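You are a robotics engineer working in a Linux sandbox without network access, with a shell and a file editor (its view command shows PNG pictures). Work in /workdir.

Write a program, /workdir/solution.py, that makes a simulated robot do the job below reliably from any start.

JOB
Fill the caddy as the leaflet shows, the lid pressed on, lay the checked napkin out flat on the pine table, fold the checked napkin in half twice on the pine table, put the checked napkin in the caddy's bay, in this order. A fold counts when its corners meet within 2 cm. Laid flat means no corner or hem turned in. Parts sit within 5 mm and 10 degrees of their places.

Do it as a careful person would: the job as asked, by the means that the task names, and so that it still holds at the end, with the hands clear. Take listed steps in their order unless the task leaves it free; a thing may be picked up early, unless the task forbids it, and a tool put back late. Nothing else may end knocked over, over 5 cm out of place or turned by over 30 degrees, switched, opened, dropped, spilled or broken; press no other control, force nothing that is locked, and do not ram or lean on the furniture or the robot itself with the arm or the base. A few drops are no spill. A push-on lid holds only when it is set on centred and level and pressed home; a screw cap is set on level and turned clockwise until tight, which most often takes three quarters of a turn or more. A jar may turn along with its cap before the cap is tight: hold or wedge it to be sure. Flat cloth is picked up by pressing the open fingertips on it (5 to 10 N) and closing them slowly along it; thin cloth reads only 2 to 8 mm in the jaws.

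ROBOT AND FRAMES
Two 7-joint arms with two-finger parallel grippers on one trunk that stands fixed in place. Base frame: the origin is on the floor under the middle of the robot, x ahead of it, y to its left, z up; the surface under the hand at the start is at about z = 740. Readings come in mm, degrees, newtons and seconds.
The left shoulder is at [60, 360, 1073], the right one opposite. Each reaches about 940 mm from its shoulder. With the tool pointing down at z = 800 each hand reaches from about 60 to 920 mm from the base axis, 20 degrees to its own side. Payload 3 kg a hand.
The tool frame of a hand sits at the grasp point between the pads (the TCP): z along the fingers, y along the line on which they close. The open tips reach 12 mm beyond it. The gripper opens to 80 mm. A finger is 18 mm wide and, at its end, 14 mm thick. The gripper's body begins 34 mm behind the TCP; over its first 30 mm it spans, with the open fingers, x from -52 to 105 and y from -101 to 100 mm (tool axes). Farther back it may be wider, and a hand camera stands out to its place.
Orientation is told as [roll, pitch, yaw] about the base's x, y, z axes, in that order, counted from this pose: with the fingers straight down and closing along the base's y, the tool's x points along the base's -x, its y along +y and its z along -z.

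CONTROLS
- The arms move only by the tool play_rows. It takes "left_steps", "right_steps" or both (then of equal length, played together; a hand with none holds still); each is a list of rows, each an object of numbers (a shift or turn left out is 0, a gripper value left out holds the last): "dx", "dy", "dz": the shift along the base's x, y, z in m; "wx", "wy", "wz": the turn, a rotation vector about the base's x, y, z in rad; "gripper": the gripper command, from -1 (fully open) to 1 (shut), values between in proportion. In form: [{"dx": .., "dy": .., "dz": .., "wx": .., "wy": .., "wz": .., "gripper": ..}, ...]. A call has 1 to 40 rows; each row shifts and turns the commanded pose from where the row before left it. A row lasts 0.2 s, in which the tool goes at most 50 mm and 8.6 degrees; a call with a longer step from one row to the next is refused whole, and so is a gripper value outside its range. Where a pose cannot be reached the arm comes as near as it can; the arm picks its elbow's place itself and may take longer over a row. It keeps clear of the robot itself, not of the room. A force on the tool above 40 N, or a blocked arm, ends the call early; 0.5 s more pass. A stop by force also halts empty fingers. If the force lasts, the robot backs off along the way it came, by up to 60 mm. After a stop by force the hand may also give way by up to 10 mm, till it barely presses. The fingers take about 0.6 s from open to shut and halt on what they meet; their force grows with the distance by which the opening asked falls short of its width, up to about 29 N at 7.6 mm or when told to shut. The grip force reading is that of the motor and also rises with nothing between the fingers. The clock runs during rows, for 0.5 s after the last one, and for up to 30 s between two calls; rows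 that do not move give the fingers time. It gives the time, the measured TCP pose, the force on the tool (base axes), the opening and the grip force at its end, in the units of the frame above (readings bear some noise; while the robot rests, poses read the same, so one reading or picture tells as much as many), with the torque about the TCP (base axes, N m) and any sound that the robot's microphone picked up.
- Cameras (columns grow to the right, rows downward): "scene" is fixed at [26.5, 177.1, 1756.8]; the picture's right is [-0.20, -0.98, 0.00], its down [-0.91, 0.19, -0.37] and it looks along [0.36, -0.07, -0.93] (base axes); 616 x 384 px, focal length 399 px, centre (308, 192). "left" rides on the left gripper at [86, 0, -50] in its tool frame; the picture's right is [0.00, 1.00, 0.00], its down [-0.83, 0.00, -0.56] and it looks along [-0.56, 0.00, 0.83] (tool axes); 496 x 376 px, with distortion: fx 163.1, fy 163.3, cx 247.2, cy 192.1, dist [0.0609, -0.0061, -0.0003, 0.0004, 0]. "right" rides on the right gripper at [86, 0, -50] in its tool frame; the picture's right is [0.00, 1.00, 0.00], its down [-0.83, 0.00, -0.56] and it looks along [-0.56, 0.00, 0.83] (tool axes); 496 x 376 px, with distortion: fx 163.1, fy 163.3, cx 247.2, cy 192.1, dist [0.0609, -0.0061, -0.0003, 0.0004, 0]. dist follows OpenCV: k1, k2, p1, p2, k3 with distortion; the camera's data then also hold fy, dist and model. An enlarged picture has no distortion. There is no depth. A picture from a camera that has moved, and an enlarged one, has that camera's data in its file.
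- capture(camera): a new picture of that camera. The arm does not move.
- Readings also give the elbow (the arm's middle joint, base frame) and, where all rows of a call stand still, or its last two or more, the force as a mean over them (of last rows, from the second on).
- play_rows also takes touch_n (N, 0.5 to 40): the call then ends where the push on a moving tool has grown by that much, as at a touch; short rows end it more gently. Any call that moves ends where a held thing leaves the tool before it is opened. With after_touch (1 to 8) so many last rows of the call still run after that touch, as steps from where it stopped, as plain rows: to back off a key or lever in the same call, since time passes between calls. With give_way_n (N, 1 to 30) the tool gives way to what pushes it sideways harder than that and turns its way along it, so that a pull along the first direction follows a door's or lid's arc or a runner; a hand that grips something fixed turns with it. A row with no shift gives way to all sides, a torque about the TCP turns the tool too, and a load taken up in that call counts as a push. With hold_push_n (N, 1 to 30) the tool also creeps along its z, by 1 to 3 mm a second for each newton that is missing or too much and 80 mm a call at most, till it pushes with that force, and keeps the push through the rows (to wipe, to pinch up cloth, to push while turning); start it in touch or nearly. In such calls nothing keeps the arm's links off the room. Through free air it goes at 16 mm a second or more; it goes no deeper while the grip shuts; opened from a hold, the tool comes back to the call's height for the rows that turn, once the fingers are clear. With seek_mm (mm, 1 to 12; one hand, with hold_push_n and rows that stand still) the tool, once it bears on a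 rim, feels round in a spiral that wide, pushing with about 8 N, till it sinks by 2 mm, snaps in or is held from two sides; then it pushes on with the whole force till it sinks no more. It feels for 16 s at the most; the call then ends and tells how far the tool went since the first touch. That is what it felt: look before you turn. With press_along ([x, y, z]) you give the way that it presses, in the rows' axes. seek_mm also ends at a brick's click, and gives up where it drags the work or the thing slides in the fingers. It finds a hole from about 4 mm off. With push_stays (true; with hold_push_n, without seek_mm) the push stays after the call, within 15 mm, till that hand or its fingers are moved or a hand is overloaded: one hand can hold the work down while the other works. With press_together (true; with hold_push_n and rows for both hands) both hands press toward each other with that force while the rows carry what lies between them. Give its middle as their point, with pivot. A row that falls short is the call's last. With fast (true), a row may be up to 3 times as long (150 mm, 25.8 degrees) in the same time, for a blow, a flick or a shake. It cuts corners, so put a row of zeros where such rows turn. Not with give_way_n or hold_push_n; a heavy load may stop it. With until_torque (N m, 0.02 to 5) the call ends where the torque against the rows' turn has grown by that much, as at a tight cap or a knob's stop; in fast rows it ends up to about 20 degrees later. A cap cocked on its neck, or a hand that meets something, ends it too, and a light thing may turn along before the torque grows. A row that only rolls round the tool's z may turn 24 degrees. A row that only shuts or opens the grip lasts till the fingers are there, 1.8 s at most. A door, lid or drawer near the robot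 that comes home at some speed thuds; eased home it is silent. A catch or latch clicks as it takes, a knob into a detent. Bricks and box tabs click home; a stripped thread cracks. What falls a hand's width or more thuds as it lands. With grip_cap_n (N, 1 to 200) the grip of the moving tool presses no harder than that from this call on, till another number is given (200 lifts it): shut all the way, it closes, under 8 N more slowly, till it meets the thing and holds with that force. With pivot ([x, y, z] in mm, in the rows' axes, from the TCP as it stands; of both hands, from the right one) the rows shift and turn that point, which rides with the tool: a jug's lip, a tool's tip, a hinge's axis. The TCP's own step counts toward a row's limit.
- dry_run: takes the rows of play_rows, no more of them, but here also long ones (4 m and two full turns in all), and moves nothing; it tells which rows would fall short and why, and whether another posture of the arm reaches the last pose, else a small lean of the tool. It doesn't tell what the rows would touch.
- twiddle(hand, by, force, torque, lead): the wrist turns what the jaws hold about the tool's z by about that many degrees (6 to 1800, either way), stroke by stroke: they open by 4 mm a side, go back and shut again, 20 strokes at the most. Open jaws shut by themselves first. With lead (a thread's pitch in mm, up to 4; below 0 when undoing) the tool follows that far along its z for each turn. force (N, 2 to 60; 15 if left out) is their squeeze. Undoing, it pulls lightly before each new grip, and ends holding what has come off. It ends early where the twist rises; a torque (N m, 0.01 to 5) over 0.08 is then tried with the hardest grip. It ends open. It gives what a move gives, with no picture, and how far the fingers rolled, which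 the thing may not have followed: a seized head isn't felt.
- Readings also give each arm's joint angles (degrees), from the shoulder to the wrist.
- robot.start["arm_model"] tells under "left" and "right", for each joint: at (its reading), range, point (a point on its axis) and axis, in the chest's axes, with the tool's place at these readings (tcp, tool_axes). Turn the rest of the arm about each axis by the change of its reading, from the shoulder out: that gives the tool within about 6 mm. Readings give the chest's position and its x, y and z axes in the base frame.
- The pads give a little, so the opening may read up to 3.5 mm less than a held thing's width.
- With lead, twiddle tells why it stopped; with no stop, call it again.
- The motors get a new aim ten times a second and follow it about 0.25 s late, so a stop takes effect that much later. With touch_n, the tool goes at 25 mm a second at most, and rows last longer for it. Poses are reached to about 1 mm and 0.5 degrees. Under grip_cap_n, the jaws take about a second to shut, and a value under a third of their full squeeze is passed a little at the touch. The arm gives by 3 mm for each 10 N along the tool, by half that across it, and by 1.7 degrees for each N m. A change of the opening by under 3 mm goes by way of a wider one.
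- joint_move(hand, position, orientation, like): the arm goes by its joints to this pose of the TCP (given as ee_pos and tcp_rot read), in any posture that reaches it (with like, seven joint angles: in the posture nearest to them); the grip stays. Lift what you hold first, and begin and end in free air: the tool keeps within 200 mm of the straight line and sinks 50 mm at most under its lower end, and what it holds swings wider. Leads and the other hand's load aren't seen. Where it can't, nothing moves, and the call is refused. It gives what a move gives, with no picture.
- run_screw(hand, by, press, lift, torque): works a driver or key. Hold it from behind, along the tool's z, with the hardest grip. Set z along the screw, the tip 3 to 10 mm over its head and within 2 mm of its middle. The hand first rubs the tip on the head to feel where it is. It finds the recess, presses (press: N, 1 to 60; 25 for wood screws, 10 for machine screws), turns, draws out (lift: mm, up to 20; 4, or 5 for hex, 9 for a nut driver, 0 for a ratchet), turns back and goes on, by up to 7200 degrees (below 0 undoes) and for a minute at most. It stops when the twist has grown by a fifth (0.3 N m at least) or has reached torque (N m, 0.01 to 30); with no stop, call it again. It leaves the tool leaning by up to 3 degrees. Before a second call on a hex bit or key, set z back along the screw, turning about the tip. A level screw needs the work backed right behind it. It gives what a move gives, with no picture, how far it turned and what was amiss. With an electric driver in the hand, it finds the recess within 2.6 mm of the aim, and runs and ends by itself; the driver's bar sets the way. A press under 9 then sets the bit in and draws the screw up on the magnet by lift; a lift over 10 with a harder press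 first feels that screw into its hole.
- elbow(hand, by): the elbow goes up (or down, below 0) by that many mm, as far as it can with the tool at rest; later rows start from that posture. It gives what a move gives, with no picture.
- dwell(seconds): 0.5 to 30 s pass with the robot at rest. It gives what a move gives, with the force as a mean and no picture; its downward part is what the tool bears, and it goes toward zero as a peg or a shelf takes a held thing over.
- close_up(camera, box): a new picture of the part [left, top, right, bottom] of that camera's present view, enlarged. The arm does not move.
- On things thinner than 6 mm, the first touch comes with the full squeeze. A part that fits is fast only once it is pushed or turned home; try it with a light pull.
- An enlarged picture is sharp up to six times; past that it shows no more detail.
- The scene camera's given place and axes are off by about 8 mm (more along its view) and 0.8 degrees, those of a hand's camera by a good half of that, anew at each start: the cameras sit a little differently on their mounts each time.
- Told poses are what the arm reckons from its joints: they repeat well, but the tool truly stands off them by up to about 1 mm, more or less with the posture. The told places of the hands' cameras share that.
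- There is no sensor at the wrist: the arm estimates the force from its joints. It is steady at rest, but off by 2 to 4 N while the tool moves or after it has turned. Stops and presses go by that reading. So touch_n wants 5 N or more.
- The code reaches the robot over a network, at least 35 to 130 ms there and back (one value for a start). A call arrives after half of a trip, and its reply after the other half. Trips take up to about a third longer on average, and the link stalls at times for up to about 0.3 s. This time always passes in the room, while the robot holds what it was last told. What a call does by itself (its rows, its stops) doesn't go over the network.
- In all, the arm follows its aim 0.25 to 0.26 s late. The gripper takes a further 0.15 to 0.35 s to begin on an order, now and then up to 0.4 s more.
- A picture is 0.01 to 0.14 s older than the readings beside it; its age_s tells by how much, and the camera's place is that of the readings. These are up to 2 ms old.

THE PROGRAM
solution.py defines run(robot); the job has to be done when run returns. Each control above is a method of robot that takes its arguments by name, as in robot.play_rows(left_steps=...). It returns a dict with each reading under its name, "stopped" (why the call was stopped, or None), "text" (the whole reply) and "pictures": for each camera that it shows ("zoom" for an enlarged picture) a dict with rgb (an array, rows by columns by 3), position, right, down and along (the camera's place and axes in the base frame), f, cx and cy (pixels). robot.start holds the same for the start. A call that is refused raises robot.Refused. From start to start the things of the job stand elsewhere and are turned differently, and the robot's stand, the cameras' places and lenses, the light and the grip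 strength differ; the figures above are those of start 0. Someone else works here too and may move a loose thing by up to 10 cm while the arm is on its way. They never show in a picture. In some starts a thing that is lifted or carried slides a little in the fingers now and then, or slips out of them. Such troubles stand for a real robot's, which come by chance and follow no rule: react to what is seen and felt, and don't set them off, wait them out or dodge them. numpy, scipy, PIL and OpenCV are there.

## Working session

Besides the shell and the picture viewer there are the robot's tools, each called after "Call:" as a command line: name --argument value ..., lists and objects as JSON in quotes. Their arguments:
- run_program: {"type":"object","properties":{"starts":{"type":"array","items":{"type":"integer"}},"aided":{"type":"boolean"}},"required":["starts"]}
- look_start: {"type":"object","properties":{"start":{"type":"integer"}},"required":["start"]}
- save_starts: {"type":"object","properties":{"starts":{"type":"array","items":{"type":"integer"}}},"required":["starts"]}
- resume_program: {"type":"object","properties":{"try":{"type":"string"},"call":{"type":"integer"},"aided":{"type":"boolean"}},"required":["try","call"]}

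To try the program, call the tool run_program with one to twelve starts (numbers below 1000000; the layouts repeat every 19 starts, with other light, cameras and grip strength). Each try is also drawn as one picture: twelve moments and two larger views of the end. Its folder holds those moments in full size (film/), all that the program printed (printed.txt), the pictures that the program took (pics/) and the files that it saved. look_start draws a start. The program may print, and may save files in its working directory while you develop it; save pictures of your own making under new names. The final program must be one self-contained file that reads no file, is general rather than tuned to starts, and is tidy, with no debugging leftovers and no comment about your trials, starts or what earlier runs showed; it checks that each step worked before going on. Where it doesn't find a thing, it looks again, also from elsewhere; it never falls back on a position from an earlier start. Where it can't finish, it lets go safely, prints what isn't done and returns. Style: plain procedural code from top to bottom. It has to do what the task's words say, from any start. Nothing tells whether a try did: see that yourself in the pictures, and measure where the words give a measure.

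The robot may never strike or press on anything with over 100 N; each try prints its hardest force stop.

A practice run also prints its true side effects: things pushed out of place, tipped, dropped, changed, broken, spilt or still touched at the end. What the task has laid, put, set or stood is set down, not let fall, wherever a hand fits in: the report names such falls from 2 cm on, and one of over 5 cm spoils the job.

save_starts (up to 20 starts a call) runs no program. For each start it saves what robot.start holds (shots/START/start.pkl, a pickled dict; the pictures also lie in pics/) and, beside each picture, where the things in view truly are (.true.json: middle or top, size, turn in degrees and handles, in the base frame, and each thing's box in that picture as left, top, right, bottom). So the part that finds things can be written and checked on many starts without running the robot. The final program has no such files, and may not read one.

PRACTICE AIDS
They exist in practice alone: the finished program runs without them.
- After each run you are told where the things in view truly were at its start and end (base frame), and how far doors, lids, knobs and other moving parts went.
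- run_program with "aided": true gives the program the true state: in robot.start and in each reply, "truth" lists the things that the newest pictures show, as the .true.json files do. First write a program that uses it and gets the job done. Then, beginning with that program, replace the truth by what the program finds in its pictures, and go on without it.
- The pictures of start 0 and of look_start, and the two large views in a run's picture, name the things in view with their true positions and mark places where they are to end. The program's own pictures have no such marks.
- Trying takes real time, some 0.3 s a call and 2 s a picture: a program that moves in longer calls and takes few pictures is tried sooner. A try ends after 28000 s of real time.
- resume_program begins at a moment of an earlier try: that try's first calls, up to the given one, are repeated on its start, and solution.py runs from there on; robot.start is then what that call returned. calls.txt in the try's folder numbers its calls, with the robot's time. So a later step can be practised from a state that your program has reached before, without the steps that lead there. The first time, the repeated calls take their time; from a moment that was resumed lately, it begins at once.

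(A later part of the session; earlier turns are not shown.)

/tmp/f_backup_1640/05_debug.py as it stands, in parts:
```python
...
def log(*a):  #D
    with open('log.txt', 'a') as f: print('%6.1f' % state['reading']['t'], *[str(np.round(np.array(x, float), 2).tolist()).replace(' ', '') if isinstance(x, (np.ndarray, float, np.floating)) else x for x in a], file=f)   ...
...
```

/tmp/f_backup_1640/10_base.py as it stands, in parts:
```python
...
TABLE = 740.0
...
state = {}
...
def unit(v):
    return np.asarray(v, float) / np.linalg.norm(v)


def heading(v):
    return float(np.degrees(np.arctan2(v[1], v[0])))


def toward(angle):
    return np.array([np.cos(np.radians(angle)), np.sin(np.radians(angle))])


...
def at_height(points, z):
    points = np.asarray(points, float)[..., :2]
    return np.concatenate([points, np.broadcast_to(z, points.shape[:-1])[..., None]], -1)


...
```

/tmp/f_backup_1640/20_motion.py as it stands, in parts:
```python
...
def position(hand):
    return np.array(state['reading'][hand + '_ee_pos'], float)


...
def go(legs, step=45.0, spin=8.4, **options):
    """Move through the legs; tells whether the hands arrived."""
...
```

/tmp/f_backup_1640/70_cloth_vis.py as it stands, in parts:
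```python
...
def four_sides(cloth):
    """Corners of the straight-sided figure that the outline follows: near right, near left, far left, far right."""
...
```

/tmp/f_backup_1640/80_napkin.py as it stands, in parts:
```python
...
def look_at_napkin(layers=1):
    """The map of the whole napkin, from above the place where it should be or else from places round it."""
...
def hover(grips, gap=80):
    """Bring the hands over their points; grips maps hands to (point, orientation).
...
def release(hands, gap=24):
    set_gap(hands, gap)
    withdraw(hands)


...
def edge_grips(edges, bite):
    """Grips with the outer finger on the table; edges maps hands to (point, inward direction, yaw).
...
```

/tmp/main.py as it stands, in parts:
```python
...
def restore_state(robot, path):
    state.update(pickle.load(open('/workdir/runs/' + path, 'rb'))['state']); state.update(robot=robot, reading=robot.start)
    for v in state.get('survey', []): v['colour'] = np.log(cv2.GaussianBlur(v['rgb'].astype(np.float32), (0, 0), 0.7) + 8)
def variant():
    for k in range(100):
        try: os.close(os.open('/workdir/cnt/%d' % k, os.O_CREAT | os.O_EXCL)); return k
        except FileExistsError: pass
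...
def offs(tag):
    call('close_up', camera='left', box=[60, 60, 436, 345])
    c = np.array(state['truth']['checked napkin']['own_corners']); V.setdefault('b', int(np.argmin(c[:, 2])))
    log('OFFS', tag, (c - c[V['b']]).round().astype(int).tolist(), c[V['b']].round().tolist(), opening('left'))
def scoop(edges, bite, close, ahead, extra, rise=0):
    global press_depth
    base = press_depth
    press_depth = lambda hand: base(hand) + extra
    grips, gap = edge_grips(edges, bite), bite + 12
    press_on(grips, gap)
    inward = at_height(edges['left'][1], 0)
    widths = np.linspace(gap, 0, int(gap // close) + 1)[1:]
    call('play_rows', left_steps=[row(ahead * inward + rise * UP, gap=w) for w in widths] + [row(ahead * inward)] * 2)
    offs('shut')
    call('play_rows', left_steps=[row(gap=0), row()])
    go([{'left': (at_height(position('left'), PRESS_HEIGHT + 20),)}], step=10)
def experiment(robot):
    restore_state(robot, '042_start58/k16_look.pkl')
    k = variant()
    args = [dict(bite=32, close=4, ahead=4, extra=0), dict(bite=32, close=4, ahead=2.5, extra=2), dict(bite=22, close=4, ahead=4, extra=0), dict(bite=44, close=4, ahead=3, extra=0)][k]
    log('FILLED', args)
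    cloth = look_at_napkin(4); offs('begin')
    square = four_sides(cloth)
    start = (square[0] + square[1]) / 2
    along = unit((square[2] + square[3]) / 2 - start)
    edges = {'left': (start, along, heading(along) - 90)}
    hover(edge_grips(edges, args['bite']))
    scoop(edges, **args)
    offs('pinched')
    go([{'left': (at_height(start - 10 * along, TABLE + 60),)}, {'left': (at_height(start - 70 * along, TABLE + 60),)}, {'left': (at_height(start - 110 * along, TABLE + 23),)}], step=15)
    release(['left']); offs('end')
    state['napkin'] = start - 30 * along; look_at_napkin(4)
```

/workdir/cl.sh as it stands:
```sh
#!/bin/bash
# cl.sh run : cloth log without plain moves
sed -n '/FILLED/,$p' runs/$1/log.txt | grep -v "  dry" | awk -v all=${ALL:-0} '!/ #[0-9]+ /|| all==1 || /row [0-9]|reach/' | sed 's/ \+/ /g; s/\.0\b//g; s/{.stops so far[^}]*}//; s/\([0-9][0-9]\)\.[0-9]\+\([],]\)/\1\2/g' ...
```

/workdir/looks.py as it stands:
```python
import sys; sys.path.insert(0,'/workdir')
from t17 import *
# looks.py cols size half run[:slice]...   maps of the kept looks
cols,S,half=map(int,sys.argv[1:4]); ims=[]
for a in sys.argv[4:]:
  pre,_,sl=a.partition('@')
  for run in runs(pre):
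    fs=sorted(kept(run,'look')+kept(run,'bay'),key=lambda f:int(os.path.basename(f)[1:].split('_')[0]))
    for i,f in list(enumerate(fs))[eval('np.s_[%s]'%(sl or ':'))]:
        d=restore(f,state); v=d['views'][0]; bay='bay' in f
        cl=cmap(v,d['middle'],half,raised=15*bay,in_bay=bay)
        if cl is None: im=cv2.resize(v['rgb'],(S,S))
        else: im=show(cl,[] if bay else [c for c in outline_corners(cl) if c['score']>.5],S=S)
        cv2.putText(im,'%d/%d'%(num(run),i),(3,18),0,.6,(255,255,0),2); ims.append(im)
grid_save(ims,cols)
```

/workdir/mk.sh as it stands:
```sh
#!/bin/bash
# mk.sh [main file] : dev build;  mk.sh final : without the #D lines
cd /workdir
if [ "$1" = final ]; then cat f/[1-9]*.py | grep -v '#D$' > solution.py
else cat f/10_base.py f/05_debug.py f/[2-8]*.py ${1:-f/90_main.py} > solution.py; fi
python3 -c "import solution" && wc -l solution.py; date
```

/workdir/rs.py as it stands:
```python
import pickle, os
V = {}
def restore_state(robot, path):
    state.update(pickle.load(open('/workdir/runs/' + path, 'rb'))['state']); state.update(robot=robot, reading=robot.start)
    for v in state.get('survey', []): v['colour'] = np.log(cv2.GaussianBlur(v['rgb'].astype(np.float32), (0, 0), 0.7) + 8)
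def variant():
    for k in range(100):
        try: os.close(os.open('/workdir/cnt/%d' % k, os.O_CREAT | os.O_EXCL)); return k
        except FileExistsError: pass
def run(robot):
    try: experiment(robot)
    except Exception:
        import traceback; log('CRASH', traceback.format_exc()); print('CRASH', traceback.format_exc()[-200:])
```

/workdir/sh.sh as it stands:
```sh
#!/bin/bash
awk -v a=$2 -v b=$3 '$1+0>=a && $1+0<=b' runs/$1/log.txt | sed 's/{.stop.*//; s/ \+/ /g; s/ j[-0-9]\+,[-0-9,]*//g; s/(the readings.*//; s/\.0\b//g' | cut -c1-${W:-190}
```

View /workdir/v/a.png

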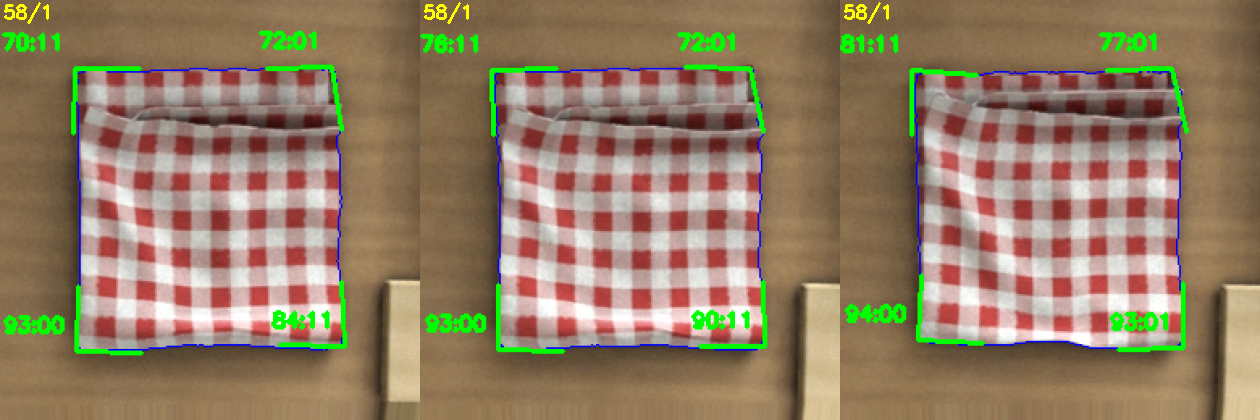

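```bash
cd /workdir; python3 - <<'E'
s=open('x11.py').read()
s=s.replace("[dict(bite=32, close=4, ahead=4, extra=0), dict(bite=32, close=4, ahead=2.5, extra=2), dict(bite=22, close=4, ahead=4, extra=0), dict(bite=44, close=4, ahead=3, extra=0)]","[dict(bite=17, close=4, ahead=3, extra=0), dict(bite=12, close=4, ahead=3, extra=0), dict(bite=30, close=4, ahead=3, extra=0), dict(bite=22, close=4, ahead=3, extra=0)]")
s=s.replace("    offs('shut')\n","")
s=s.replace("    release(['left']); offs('end')","""    offs('carried')
    for n in range(3):
        go([{'left': (at_height(position('left')[:2] + 8 * along, TABLE + 19),)}], step=8); offs('push')
    release(['left']); offs('end')""")
open('x11.py','w').write(s)
E
rm -f cnt/*; cat rs.py x11.py > /tmp/main.py; ./mk.sh /tmp/main.py
```

```text
1706 solution.py
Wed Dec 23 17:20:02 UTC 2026
```

Call:
resume_program --try "042_start58" --call 163 --aided true

```text
start 58: the program ran to its end; ended at 285 s after 25 calls; force stops 0; side effects: none; picture: runs/055_start58/film.png
truly, at the start (base frame, mm): supper caddy middle [545.0, -141.0, 755.0], turned -90.0 degrees; chili shaker middle [321.0, 58.0, 772.0], turned 103.0 degrees; salt shaker middle [382.0, -105.0, 784.0], turned 91.0 degrees; pepper shaker middle [314.0, -112.0, 772.0], turned -141.0 degrees; butter pot middle [313.0, -287.0, 766.0], turned 72.0 degrees; butter pot lid middle [403.0, -339.0, 753.0], turned -16.0 degrees; checked napkin middle [534.0, 210.0, 755.0], its own corners [[571.0, 241.0, 741.0], [617.0, 161.0, 756.0], [542.0, 89.0, 741.0], [450.0, 322.0, 741.0]], 33% lying open; pine table top [695.0, 150.0, 740.0], turned 90.0 degrees; caddy's bay top [545.0, -105.0, 746.0], turned 90.0 degrees; shaker board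 middle [369.0, -111.0, 746.0], turned -92.0 degrees
truly, at the end (base frame, mm): supper caddy middle [545.0, -141.0, 755.0], turned -90.0 degrees; chili shaker middle [741.0, -199.0, 772.0], turned 103.0 degrees; salt shaker middle [382.0, -105.0, 784.0], turned 91.0 degrees; pepper shaker middle [314.0, -112.0, 772.0], turned -141.0 degrees; butter pot middle [313.0, -287.0, 766.0], turned 72.0 degrees; butter pot lid middle [403.0, -339.0, 753.0], turned -16.0 degrees; checked napkin middle [476.0, 151.0, 744.0], its own corners [[559.0, 74.0, 748.0], [528.0, 71.0, 757.0], [543.0, 71.0, 758.0], [557.0, 78.0, 747.0]], 27% lying open; pine table top [695.0, 150.0, 740.0], turned 90.0 degrees; caddy's bay top [545.0, -105.0, 746.0], turned 90.0 degrees; shaker board middle [369.0, -111.0, 746.0], turned -92.0 degrees
```

Call:
resume_program --try "042_start58" --call 163 --aided true

```text
start 58: the program ran to its end; ended at 285 s after 25 calls; force stops 0; side effects: none; picture: runs/056_start58/film.png
truly, at the start (base frame, mm): supper caddy middle [545.0, -141.0, 755.0], turned -90.0 degrees; chili shaker middle [321.0, 58.0, 772.0], turned 103.0 degrees; salt shaker middle [382.0, -105.0, 784.0], turned 91.0 degrees; pepper shaker middle [314.0, -112.0, 772.0], turned -141.0 degrees; butter pot middle [313.0, -287.0, 766.0], turned 72.0 degrees; butter pot lid middle [403.0, -339.0, 753.0], turned -16.0 degrees; checked napkin middle [534.0, 210.0, 755.0], its own corners [[571.0, 241.0, 741.0], [617.0, 161.0, 756.0], [542.0, 89.0, 741.0], [450.0, 322.0, 741.0]], 33% lying open; pine table top [695.0, 150.0, 740.0], turned 90.0 degrees; caddy's bay top [545.0, -105.0, 746.0], turned 90.0 degrees; shaker board middle [369.0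, -111.0, 746.0], turned -92.0 degrees
truly, at the end (base frame, mm): supper caddy middle [545.0, -141.0, 755.0], turned -90.0 degrees; chili shaker middle [741.0, -199.0, 772.0], turned 103.0 degrees; salt shaker middle [382.0, -105.0, 784.0], turned 91.0 degrees; pepper shaker middle [314.0, -112.0, 772.0], turned -141.0 degrees; butter pot middle [313.0, -287.0, 766.0], turned 72.0 degrees; butter pot lid middle [403.0, -339.0, 753.0], turned -16.0 degrees; checked napkin middle [477.0, 152.0, 744.0], its own corners [[561.0, 76.0, 748.0], [530.0, 71.0, 757.0], [545.0, 72.0, 758.0], [559.0, 79.0, 747.0]], 26% lying open; pine table top [695.0, 150.0, 740.0], turned 90.0 degrees; caddy's bay top [545.0, -105.0, 746.0], turned 90.0 degrees; shaker board middle [369.0, -111.0, 746.0], turned -92.0 degrees
```

Call:
resume_program --try "042_start58" --call 163 --aided true

```text
start 58: the program ran to its end; ended at 286 s after 25 calls; force stops 0; side effects: none; picture: runs/057_start58/film.png
truly, at the start (base frame, mm): supper caddy middle [545.0, -141.0, 755.0], turned -90.0 degrees; chili shaker middle [321.0, 58.0, 772.0], turned 103.0 degrees; salt shaker middle [382.0, -105.0, 784.0], turned 91.0 degrees; pepper shaker middle [314.0, -112.0, 772.0], turned -141.0 degrees; butter pot middle [313.0, -287.0, 766.0], turned 72.0 degrees; butter pot lid middle [403.0, -339.0, 753.0], turned -16.0 degrees; checked napkin middle [534.0, 210.0, 755.0], its own corners [[571.0, 241.0, 741.0], [617.0, 161.0, 756.0], [542.0, 89.0, 741.0], [450.0, 322.0, 741.0]], 33% lying open; pine table top [695.0, 150.0, 740.0], turned 90.0 degrees; caddy's bay top [545.0, -105.0, 746.0], turned 90.0 degrees; shaker board middle [369.0, -111.0, 746.0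], turned -92.0 degrees
truly, at the end (base frame, mm): supper caddy middle [545.0, -141.0, 755.0], turned -90.0 degrees; chili shaker middle [741.0, -199.0, 772.0], turned 103.0 degrees; salt shaker middle [382.0, -105.0, 784.0], turned 91.0 degrees; pepper shaker middle [314.0, -112.0, 772.0], turned -141.0 degrees; butter pot middle [313.0, -287.0, 766.0], turned 72.0 degrees; butter pot lid middle [403.0, -339.0, 753.0], turned -16.0 degrees; checked napkin middle [460.0, 149.0, 745.0], its own corners [[541.0, 70.0, 748.0], [510.0, 66.0, 758.0], [520.0, 66.0, 758.0], [539.0, 72.0, 748.0]], 25% lying open; pine table top [695.0, 150.0, 740.0], turned 90.0 degrees; caddy's bay top [545.0, -105.0, 746.0], turned 90.0 degrees; shaker board middle [369.0, -111.0, 746.0], turned -92.0 degrees
```

```bash
cd /workdir; for r in 055 056 057; do grep -E "FILLED|OFFS|CRASH" runs/${r}_start58/log.txt | cut -c1-150; done; python3 looks.py 3 420 130 055@-1: 056@-1: 057@-1:
```

```text
 258.0 FILLED {'bite': 17, 'close': 4, 'ahead': 3, 'extra': 0}
 258.9 OFFS begin [[1, -3, 1], [-22, -6, 11], [-15, -7, 10], [0, 0, 0]] [653.0, 76.0, 747.0] 80.0
 271.4 OFFS pinched [[1, -3, 1], [-27, -7, 11], [-15, -8, 11], [0, 0, 0]] [673.0, 76.0, 747.0] 2.0
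 274.7 OFFS carried [[1, -3, 1], [-30, -5, 10], [-15, -7, 11], [0, 0, 0]] [540.0, 79.0, 747.0] 2.0
 276.1 OFFS push [[1, -4, 1], [-29, -7, 10], [-14, -7, 11], [0, 0, 0]] [542.0, 79.0, 747.0] 2.0
 277.2 OFFS push [[1, -3, 1], [-28, -7, 10], [-14, -7, 11], [0, 0, 0]] [550.0, 78.0, 747.0] 2.0
 278.4 OFFS push [[2, -4, 1], [-28, -7, 10], [-14, -7, 11], [0, 0, 0]] [557.0, 78.0, 747.0] 2.0
 281.7 OFFS end [[2, -4, 1], [-29, -7, 10], [-14, -7, 11], [0, 0, 0]] [557.0, 78.0, 747.0] 24.0
 258.0 FILLED {'bite': 12, 'close': 4, 'ahead': 3, 'extra': 0}
 258.9 OFFS begin [[1, -3, 1], [-22, -6, 11], [-15, -7, 10], [0, 0, 0]] [653.0, 76.0, 747.0] 80.0
 271.1 OFFS pinched [[2, -3, 1], [-26, -7, 11], [-14, -7, 11], [0, 0, 0]] [668.0, 76.0, 747.0] 2.0
 274.4 OFFS carried [[2, -3, 1], [-31, -7, 10], [-15, -7, 11], [0, 0, 0]] [542.0, 81.0, 747.0] 2.0
 275.8 OFFS push [[1, -4, 1], [-30, -9, 10], [-15, -8, 11], [0, 0, 0]] [544.0, 81.0, 747.0] 2.0
 276.9 OFFS push [[2, -3, 1], [-29, -8, 10], [-14, -7, 11], [0, 0, 0]] [551.0, 80.0, 747.0] 2.0
 278.1 OFFS push [[2, -3, 1], [-29, -8, 10], [-14, -7, 11], [0, 0, 0]] [558.0, 79.0, 747.0] 2.0
 281.2 OFFS end [[2, -3, 1], [-29, -8, 10], [-14, -7, 11], [0, 0, 0]] [559.0, 79.0, 747.0] 24.0
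 258.0 FILLED {'bite': 30, 'close': 4, 'ahead': 3, 'extra': 0}
 258.9 OFFS begin [[1, -3, 1], [-22, -6, 11], [-15, -7, 10], [0, 0, 0]] [653.0, 76.0, 747.0] 80.0
 272.0 OFFS pinched [[1, -3, 0], [-22, -5, 11], [-14, -6, 10], [0, 0, 0]] [666.0, 72.0, 747.0] 7.2
 275.5 OFFS carried [[3, -2, 0], [-30, -4, 10], [-21, -5, 10], [0, 0, 0]] [522.0, 74.0, 748.0] 7.2
 276.7 OFFS push [[2, -3, 1], [-30, -7, 11], [-20, -6, 11], [0, 0, 0]] [524.0, 74.0, 747.0] 7.6
 277.8 OFFS push [[2, -2, 1], [-29, -6, 11], [-20, -5, 11], [0, 0, 0]] [531.0, 72.0, 747.0] 7.6
 279.0 OFFS push [[2, -2, 1], [-29, -6, 11], [-19, -6, 11], [0, 0, 0]] [539.0, 72.0, 747.0] 7.6
 282.2 OFFS end [[2, -2, 0], [-29, -6, 10], [-19, -6, 10], [0, 0, 0]] [539.0, 72.0, 748.0] 23.6
```

View /workdir/v/a.png

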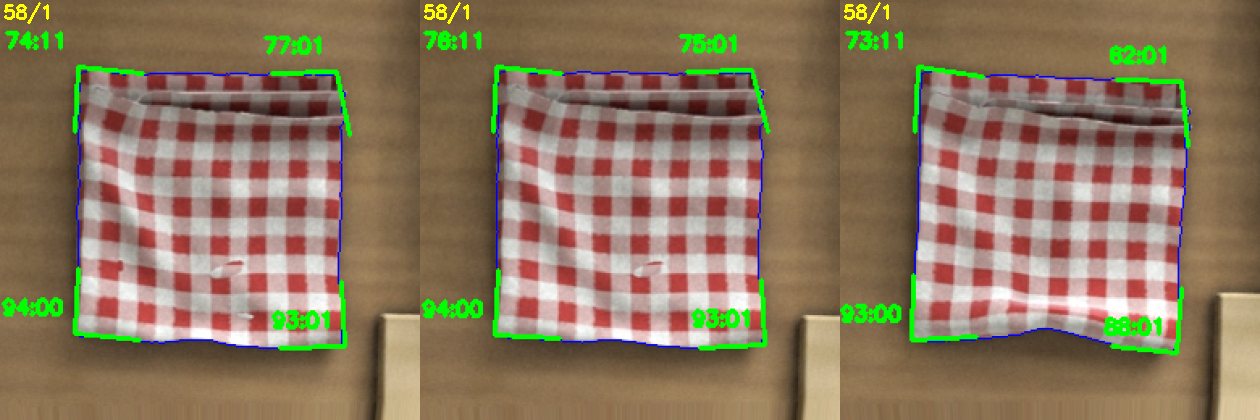

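```bash
cd /workdir; python3 - <<'E'
s=open('x11.py').read()
s=s[:s.index('def experiment')]+'''def experiment(robot):
    restore_state(robot, '042_start58/k16_look.pkl')
    k = variant()
    side, diag, bite = [(12, 0, 26), (0, 45, 36), (40, 0, 28), (120, 0, 20)][k]
    log('FILLED', side, diag, bite)
    cloth = look_at_napkin(4); offs('begin')
    square = four_sides(cloth)
    along = unit(square[2] + square[3] - square[0] - square[1])
    start = square[1] + side * unit(square[0] - square[1])
    edges = {'left': (start, toward(heading(along) - diag), heading(along) - 90 - diag)}
    hover(edge_grips(edges, bite))
    scoop(edges, bite, 4, 2.6, 0)
    offs('pinched')
    go([{'left': (at_height(start - 10 * along, TABLE + 60),)}, {'left': (at_height(start - 80 * along, TABLE + 60),)}, {'left': (at_height(start - 120 * along, TABLE + 23),)}], step=15)
    release(['left']); offs('end')
    state['napkin'] = square.mean(0) - 110 * along; look_at_napkin(4)
'''
open('x11.py','w').write(s)
E
rm -f cnt/*; cat rs.py x11.py > /tmp/main.py; ./mk.sh /tmp/main.py
```

```text
1703 solution.py
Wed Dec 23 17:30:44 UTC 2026
```

Call:
resume_program --try "042_start58" --call 163 --aided true

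```text
start 58: the program ran to its end; ended at 284 s after 18 calls; force stops 0; side effects: none; picture: runs/058_start58/film.png
truly, at the start (base frame, mm): supper caddy middle [545.0, -141.0, 755.0], turned -90.0 degrees; chili shaker middle [321.0, 58.0, 772.0], turned 103.0 degrees; salt shaker middle [382.0, -105.0, 784.0], turned 91.0 degrees; pepper shaker middle [314.0, -112.0, 772.0], turned -141.0 degrees; butter pot middle [313.0, -287.0, 766.0], turned 72.0 degrees; butter pot lid middle [403.0, -339.0, 753.0], turned -16.0 degrees; checked napkin middle [534.0, 210.0, 755.0], its own corners [[571.0, 241.0, 741.0], [617.0, 161.0, 756.0], [542.0, 89.0, 741.0], [450.0, 322.0, 741.0]], 33% lying open; pine table top [695.0, 150.0, 740.0], turned 90.0 degrees; caddy's bay top [545.0, -105.0, 746.0], turned 90.0 degrees; shaker board middle [369.0, -111.0, 746.0], turned -92.0 degrees
truly, at the end (base frame, mm): supper caddy middle [545.0, -141.0, 755.0], turned -90.0 degrees; chili shaker middle [741.0, -199.0, 772.0], turned 103.0 degrees; salt shaker middle [382.0, -105.0, 784.0], turned 91.0 degrees; pepper shaker middle [314.0, -112.0, 772.0], turned -141.0 degrees; butter pot middle [313.0, -287.0, 766.0], turned 72.0 degrees; butter pot lid middle [403.0, -339.0, 753.0], turned -16.0 degrees; checked napkin middle [452.0, 174.0, 744.0], its own corners [[554.0, 124.0, 748.0], [527.0, 115.0, 758.0], [536.0, 117.0, 757.0], [551.0, 127.0, 747.0]], 26% lying open; pine table top [695.0, 150.0, 740.0], turned 90.0 degrees; caddy's bay top [545.0, -105.0, 746.0], turned 90.0 degrees; shaker board middle [369.0, -111.0, 746.0], turned -92.0 degrees
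```

Call:
resume_program --try "042_start58" --call 163 --aided true

```text
start 58: the program ran to its end; ended at 285 s after 19 calls; force stops 1, the hardest at 40 N; side effects: none; picture: runs/059_start58/film.png
truly, at the start (base frame, mm): supper caddy middle [545.0, -141.0, 755.0], turned -90.0 degrees; chili shaker middle [321.0, 58.0, 772.0], turned 103.0 degrees; salt shaker middle [382.0, -105.0, 784.0], turned 91.0 degrees; pepper shaker middle [314.0, -112.0, 772.0], turned -141.0 degrees; butter pot middle [313.0, -287.0, 766.0], turned 72.0 degrees; butter pot lid middle [403.0, -339.0, 753.0], turned -16.0 degrees; checked napkin middle [534.0, 210.0, 755.0], its own corners [[571.0, 241.0, 741.0], [617.0, 161.0, 756.0], [542.0, 89.0, 741.0], [450.0, 322.0, 741.0]], 33% lying open; pine table top [695.0, 150.0, 740.0], turned 90.0 degrees; caddy's bay top [545.0, -105.0, 746.0], turned 90.0 degrees; shaker board middle [369.0, -111.0, 746.0], turned -92.0 degrees
truly, at the end (base frame, mm): supper caddy middle [545.0, -141.0, 755.0], turned -90.0 degrees; chili shaker middle [741.0, -199.0, 772.0], turned 103.0 degrees; salt shaker middle [382.0, -105.0, 784.0], turned 91.0 degrees; pepper shaker middle [314.0, -112.0, 772.0], turned -141.0 degrees; butter pot middle [313.0, -287.0, 766.0], turned 72.0 degrees; butter pot lid middle [403.0, -339.0, 753.0], turned -16.0 degrees; checked napkin middle [441.0, 195.0, 745.0], its own corners [[541.0, 145.0, 748.0], [517.0, 136.0, 758.0], [525.0, 138.0, 757.0], [539.0, 147.0, 747.0]], 25% lying open; pine table top [695.0, 150.0, 740.0], turned 90.0 degrees; caddy's bay top [545.0, -105.0, 746.0], turned 90.0 degrees; shaker board middle [369.0, -111.0, 746.0], turned -92.0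 degrees
```

Call:
resume_program --try "042_start58" --call 163 --aided true

```text
start 58: the program ran to its end; ended at 282 s after 18 calls; force stops 0; side effects: none; picture: runs/060_start58/film.png
truly, at the start (base frame, mm): supper caddy middle [545.0, -141.0, 755.0], turned -90.0 degrees; chili shaker middle [321.0, 58.0, 772.0], turned 103.0 degrees; salt shaker middle [382.0, -105.0, 784.0], turned 91.0 degrees; pepper shaker middle [314.0, -112.0, 772.0], turned -141.0 degrees; butter pot middle [313.0, -287.0, 766.0], turned 72.0 degrees; butter pot lid middle [403.0, -339.0, 753.0], turned -16.0 degrees; checked napkin middle [534.0, 210.0, 755.0], its own corners [[571.0, 241.0, 741.0], [617.0, 161.0, 756.0], [542.0, 89.0, 741.0], [450.0, 322.0, 741.0]], 33% lying open; pine table top [695.0, 150.0, 740.0], turned 90.0 degrees; caddy's bay top [545.0, -105.0, 746.0], turned 90.0 degrees; shaker board middle [369.0, -111.0, 746.0], turned -92.0 degrees
truly, at the end (base frame, mm): supper caddy middle [545.0, -141.0, 755.0], turned -90.0 degrees; chili shaker middle [741.0, -199.0, 772.0], turned 103.0 degrees; salt shaker middle [382.0, -105.0, 784.0], turned 91.0 degrees; pepper shaker middle [314.0, -112.0, 772.0], turned -141.0 degrees; butter pot middle [313.0, -287.0, 766.0], turned 72.0 degrees; butter pot lid middle [403.0, -339.0, 753.0], turned -16.0 degrees; checked napkin middle [439.0, 168.0, 744.0], its own corners [[533.0, 103.0, 748.0], [506.0, 99.0, 758.0], [518.0, 102.0, 757.0], [530.0, 105.0, 747.0]], 26% lying open; pine table top [695.0, 150.0, 740.0], turned 90.0 degrees; caddy's bay top [545.0, -105.0, 746.0], turned 90.0 degrees; shaker board middle [369.0, -111.0, 746.0], turned -92.0 degrees
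```

```bash
cd /workdir; for r in 058 059 060; do grep -E "FILLED|OFFS [pe]|CRASH" runs/${r}_start58/log.txt | cut -c1-150; done; python3 looks.py 3 420 130 058@-1: 059@-1: 060@-1:
```

```text
 258.0 FILLED 12 0 26
 272.4 OFFS pinched [[1, -3, 1], [-24, -4, 11], [-16, -6, 11], [0, 0, 0]] [652.0, 72.0, 747.0] 2.8
 280.0 OFFS end [[3, -3, 1], [-24, -12, 11], [-15, -10, 10], [0, 0, 0]] [551.0, 127.0, 747.0] 24.0
 258.0 FILLED 0 45 36
 271.9 OFFS pinched [[2, -3, 1], [-24, -3, 11], [-15, -4, 10], [0, 0, 0]] [635.0, 83.0, 747.0] 3.2
 278.2 OFFS end [[2, -2, 1], [-22, -11, 11], [-14, -9, 10], [0, 0, 0]] [539.0, 147.0, 747.0] 24.2
 258.0 FILLED 40 0 28
 272.1 OFFS pinched [[1, -4, 0], [-23, -4, 12], [-14, -5, 10], [0, 0, 0]] [653.0, 69.0, 747.0] 2.6
 278.6 OFFS end [[3, -2, 1], [-24, -6, 11], [-12, -3, 10], [0, 0, 0]] [530.0, 105.0, 747.0] 23.6
```

View /workdir/v/a.png

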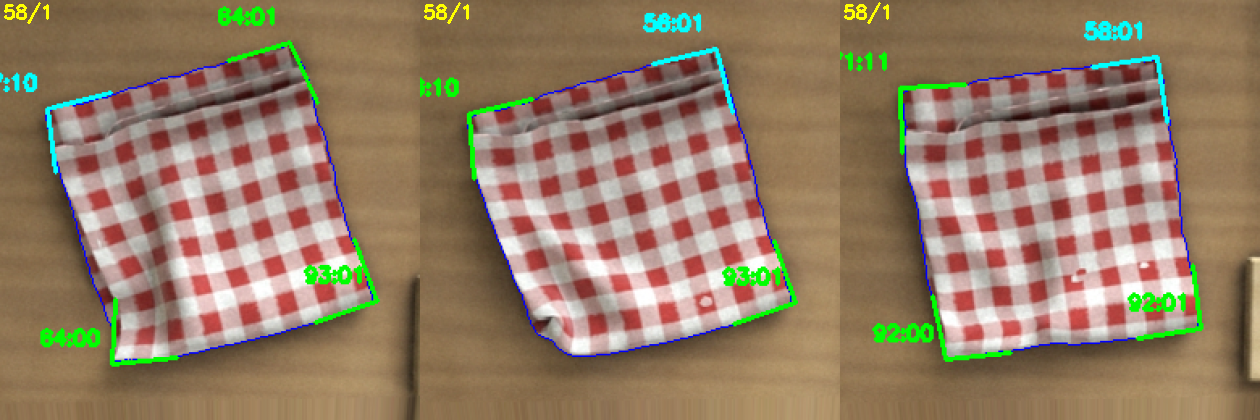

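```bash
cd /workdir; W=170 ./cl.sh 048_start91 | head -22; echo ...; W=170 ./sh.sh 048_start91 243 262 | head -20; echo; echo == 76; W=110 ./cl.sh 048_start76 | sed -n '/TRUE bay/,$p' | grep -v "press\|still [a-z]* [1-9][0-9]\+ \[[0-9],[0-9]\| #\|confirm\|elbow\|corners" | sed 's/TRUE look.*\]\] /T /; s/QUAD \[\[[^ ]* /Q /; s/\(pairs [^ ]*\).*/\1/' | tr '\n' ';'; python3 looks.py 6 300 240 048_start76@4:22 048_start91@0:1
```

```text
 229.8 FILLED 322.9 [380,148]
 235.9 TRUE look [[529,263,741],[577,213,757],[498,107,741],[393,334,741]] 0.34 790
 238.5 TRUE look [[529,263,741],[577,213,757],[498,107,741],[393,334,741]] 0.34 790
 238.5 corners 391,335>-61:93/10 497,106>113:90/00 557,173>100:91/11 530,332>-88:36/10 577,311>-115:33/01
 238.5 pairs 77n:391,335-497,106 75n:391,335-497,106 5n:392,328-487,112
 238.5 drag right [492,117] [492,128]
 246.2 press 1.2
 247.6 press 0.1
 251.8 TRUE look [[529,263,741],[577,213,757],[503,115,741],[393,335,741]] 0.33 789
 251.8 corners 391,336>-61:93/10 501,113>116:92/00 556,173>101:90/11 499,329>-77:35/10 533,333>-92:40/10
 251.8 pairs 78n:391,336-501,113 77n:391,336-501,113 5n:392,329-488,120
 251.8 drag right [496,124] [492,128]
 259.7 press 1.3
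 261.1 press 0.1
 265.3 TRUE look [[529,263,741],[577,213,757],[501,114,741],[393,335,741]] 0.33 789
 265.3 corners 391,336>-61:93/10 500,113>115:92/00 556,173>101:91/11 531,334>-89:41/10 498,330>-76:35/10
 265.3 pairs 79n:391,336-500,113 78n:391,336-500,113 5n:393,330-488,119
 265.3 drag right [495,124] [492,128]
 273.1 press 1.1
 274.5 press 0
 279.4 TRUE look [[529,263,741],[577,213,757],[501,114,741],[393,335,741]] 0.33 789
 279.4 corners 391,336>-61:93/10 499,113>115:92/00 556,173>101:91/11 360,169>28:38/00 498,330>-77:31/10
...
 244.1 #168 L[487.8,128.8,763.2][-0.2,0,-28.3] F[-0.1,-2.3,-0.1] g0 
 246.2 #169 L[487.9,128.1,754.2][-0.1,-0.1,-28.4] F[-1.9,0,6.9] g0 
 246.2 press 1.2
 247.6 #170 
 247.6 press 0.1
 248.4 #171 L[489.8,137.2,754.3][-0.2,-0.5,-28.5] F[-0.5,-5.2,12.9] g0 
 250 #172 L[488.1,139.9,843.3][-0.3,0,-28.3] F[1.1,-1.8,0.2] g0 
 251.8 #173 L[506.2,231.5,1039.2][-0.3,14.8,0] F[0.6,-2.2,-0.2] g79.9 
 251.8 TRUE look [[529,263,741],[577,213,757],[503,115,741],[393,335,741]] 0.33 789
 251.8 corners 391,336>-61:93/10 501,113>116:92/00 556,173>101:90/11 499,329>-77:35/10 533,333>-92:40/10
 251.8 pairs 78n:391,336-501,113 77n:391,336-501,113 5n:392,329-488,120
 251.8 drag right [496.38,124.57] [492.9,128.16]
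 255.5 #181 L[491.1,134.7,819.7][0.5,0.1,-27.7] F[1.1,-1.9,-0.6] g0 
 257.5 #182 L[491,135.9,763.6][0,0,-27.6] F[0.3,-3.1,0.4] g0 
 259.7 #183 L[491.3,135.5,754.3][0.1,0,-27.5] F[-0.9,0.7,9] g0 
 259.7 press 1.3
 261.1 #184 
 261.1 press 0.1
 261.9 #185 L[490,137,754.3][0.1,-0.5,-27.6] F[0.3,-3.2,12.4] g0 

== 76
 368.7 TRUE bay [[615,522,741],[631,201,741],[601,203,753],[585,510,768]] 0.49 768; 371.2 T 0.49 768; 393.4 pinch 1.9; 406.9 T 0.36 785; 406.9 pairs 19n:401,570-447,345; 406.9 drag right [455,354] [420,313]; 422.2 T 0.36 780; 422.2 pairs 33n:372,530-410,303; 422.2 drag left [379,521] [380,593]; 437.5 T 0.37 779; 437.5 pairs 35n:372,611-381,373; 437.5 drag right [390,381] [380,333]; 455.5 T 0.36 779; 455.5 pairs 35n:343,559-375,325; 455.5 drag left [351,550] [350,613]; 470.6 T 0.37 779; 470.6 pairs 38n:342,625-351,389; 470.6 drag right [360,397] [330,353]; 489.5 T 0.36 778; 489.5 pairs 49n:317,582-319,344; 489.5 drag left [323,571] [320,633]; 506.6 T 0.38 779; 506.6 pairs 48n:316,646-302,411; 506.6 drag right [311,418] [300,363]; 524.8 T 0.37 779; 524.8 pairs 47n:290,599-291,365; 524.8 drag left [297,589] [300,653]; 539.8 T 0.37 779; 539.8 pairs 49n:294,667-275,432; 539.8 drag right [285,439] [270,373]; 557.6 T 0.37 779; 557.6 pairs 47n:266,623-267,388; 557.6 drag left [272,613] [390,653]; 575.3 T 0.36 778; 575.3 pairs 44f:456,653-500,356; 575.3 drag right [492,365] [450,293]; 590.3 T 0.38 778; 590.3 pairs 60f:490,582-450,286; 600.3 still left 77 [8.49,10,12]; 623.4 pinch 0.5 1.4; 634.4 T 0.38 779; 634.4 pairs 53f:478,580-445,275; 643.6 still right 115 [2.83,4,5.83]; 664 pinch 1.6 1.9; 669.5 half 157.15 True; 688 T 0.46 769; 688 pairs 71f:616,322-349,150; 697.6 still left 88 [2.83,3.61,6.57]; 697.6 still right 109 [2.24,3.16,4]; 727.6 pinch 1.9 2.2; 733.3 half 148.8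 True; 751.8 T 0.95 758; 751.8 scores [0,0.68,0.89,0.93]; 751.8 Q [306,319,330,326] [19,5,4,9] 19 0.99 weave 0.04; 778 T 0.96 755; 778 pairs 106f:655,446-628,121; 782.3 drag right [620,131] [620,154]; 794.8 GIVEUP the napkin does not lie flat;
```

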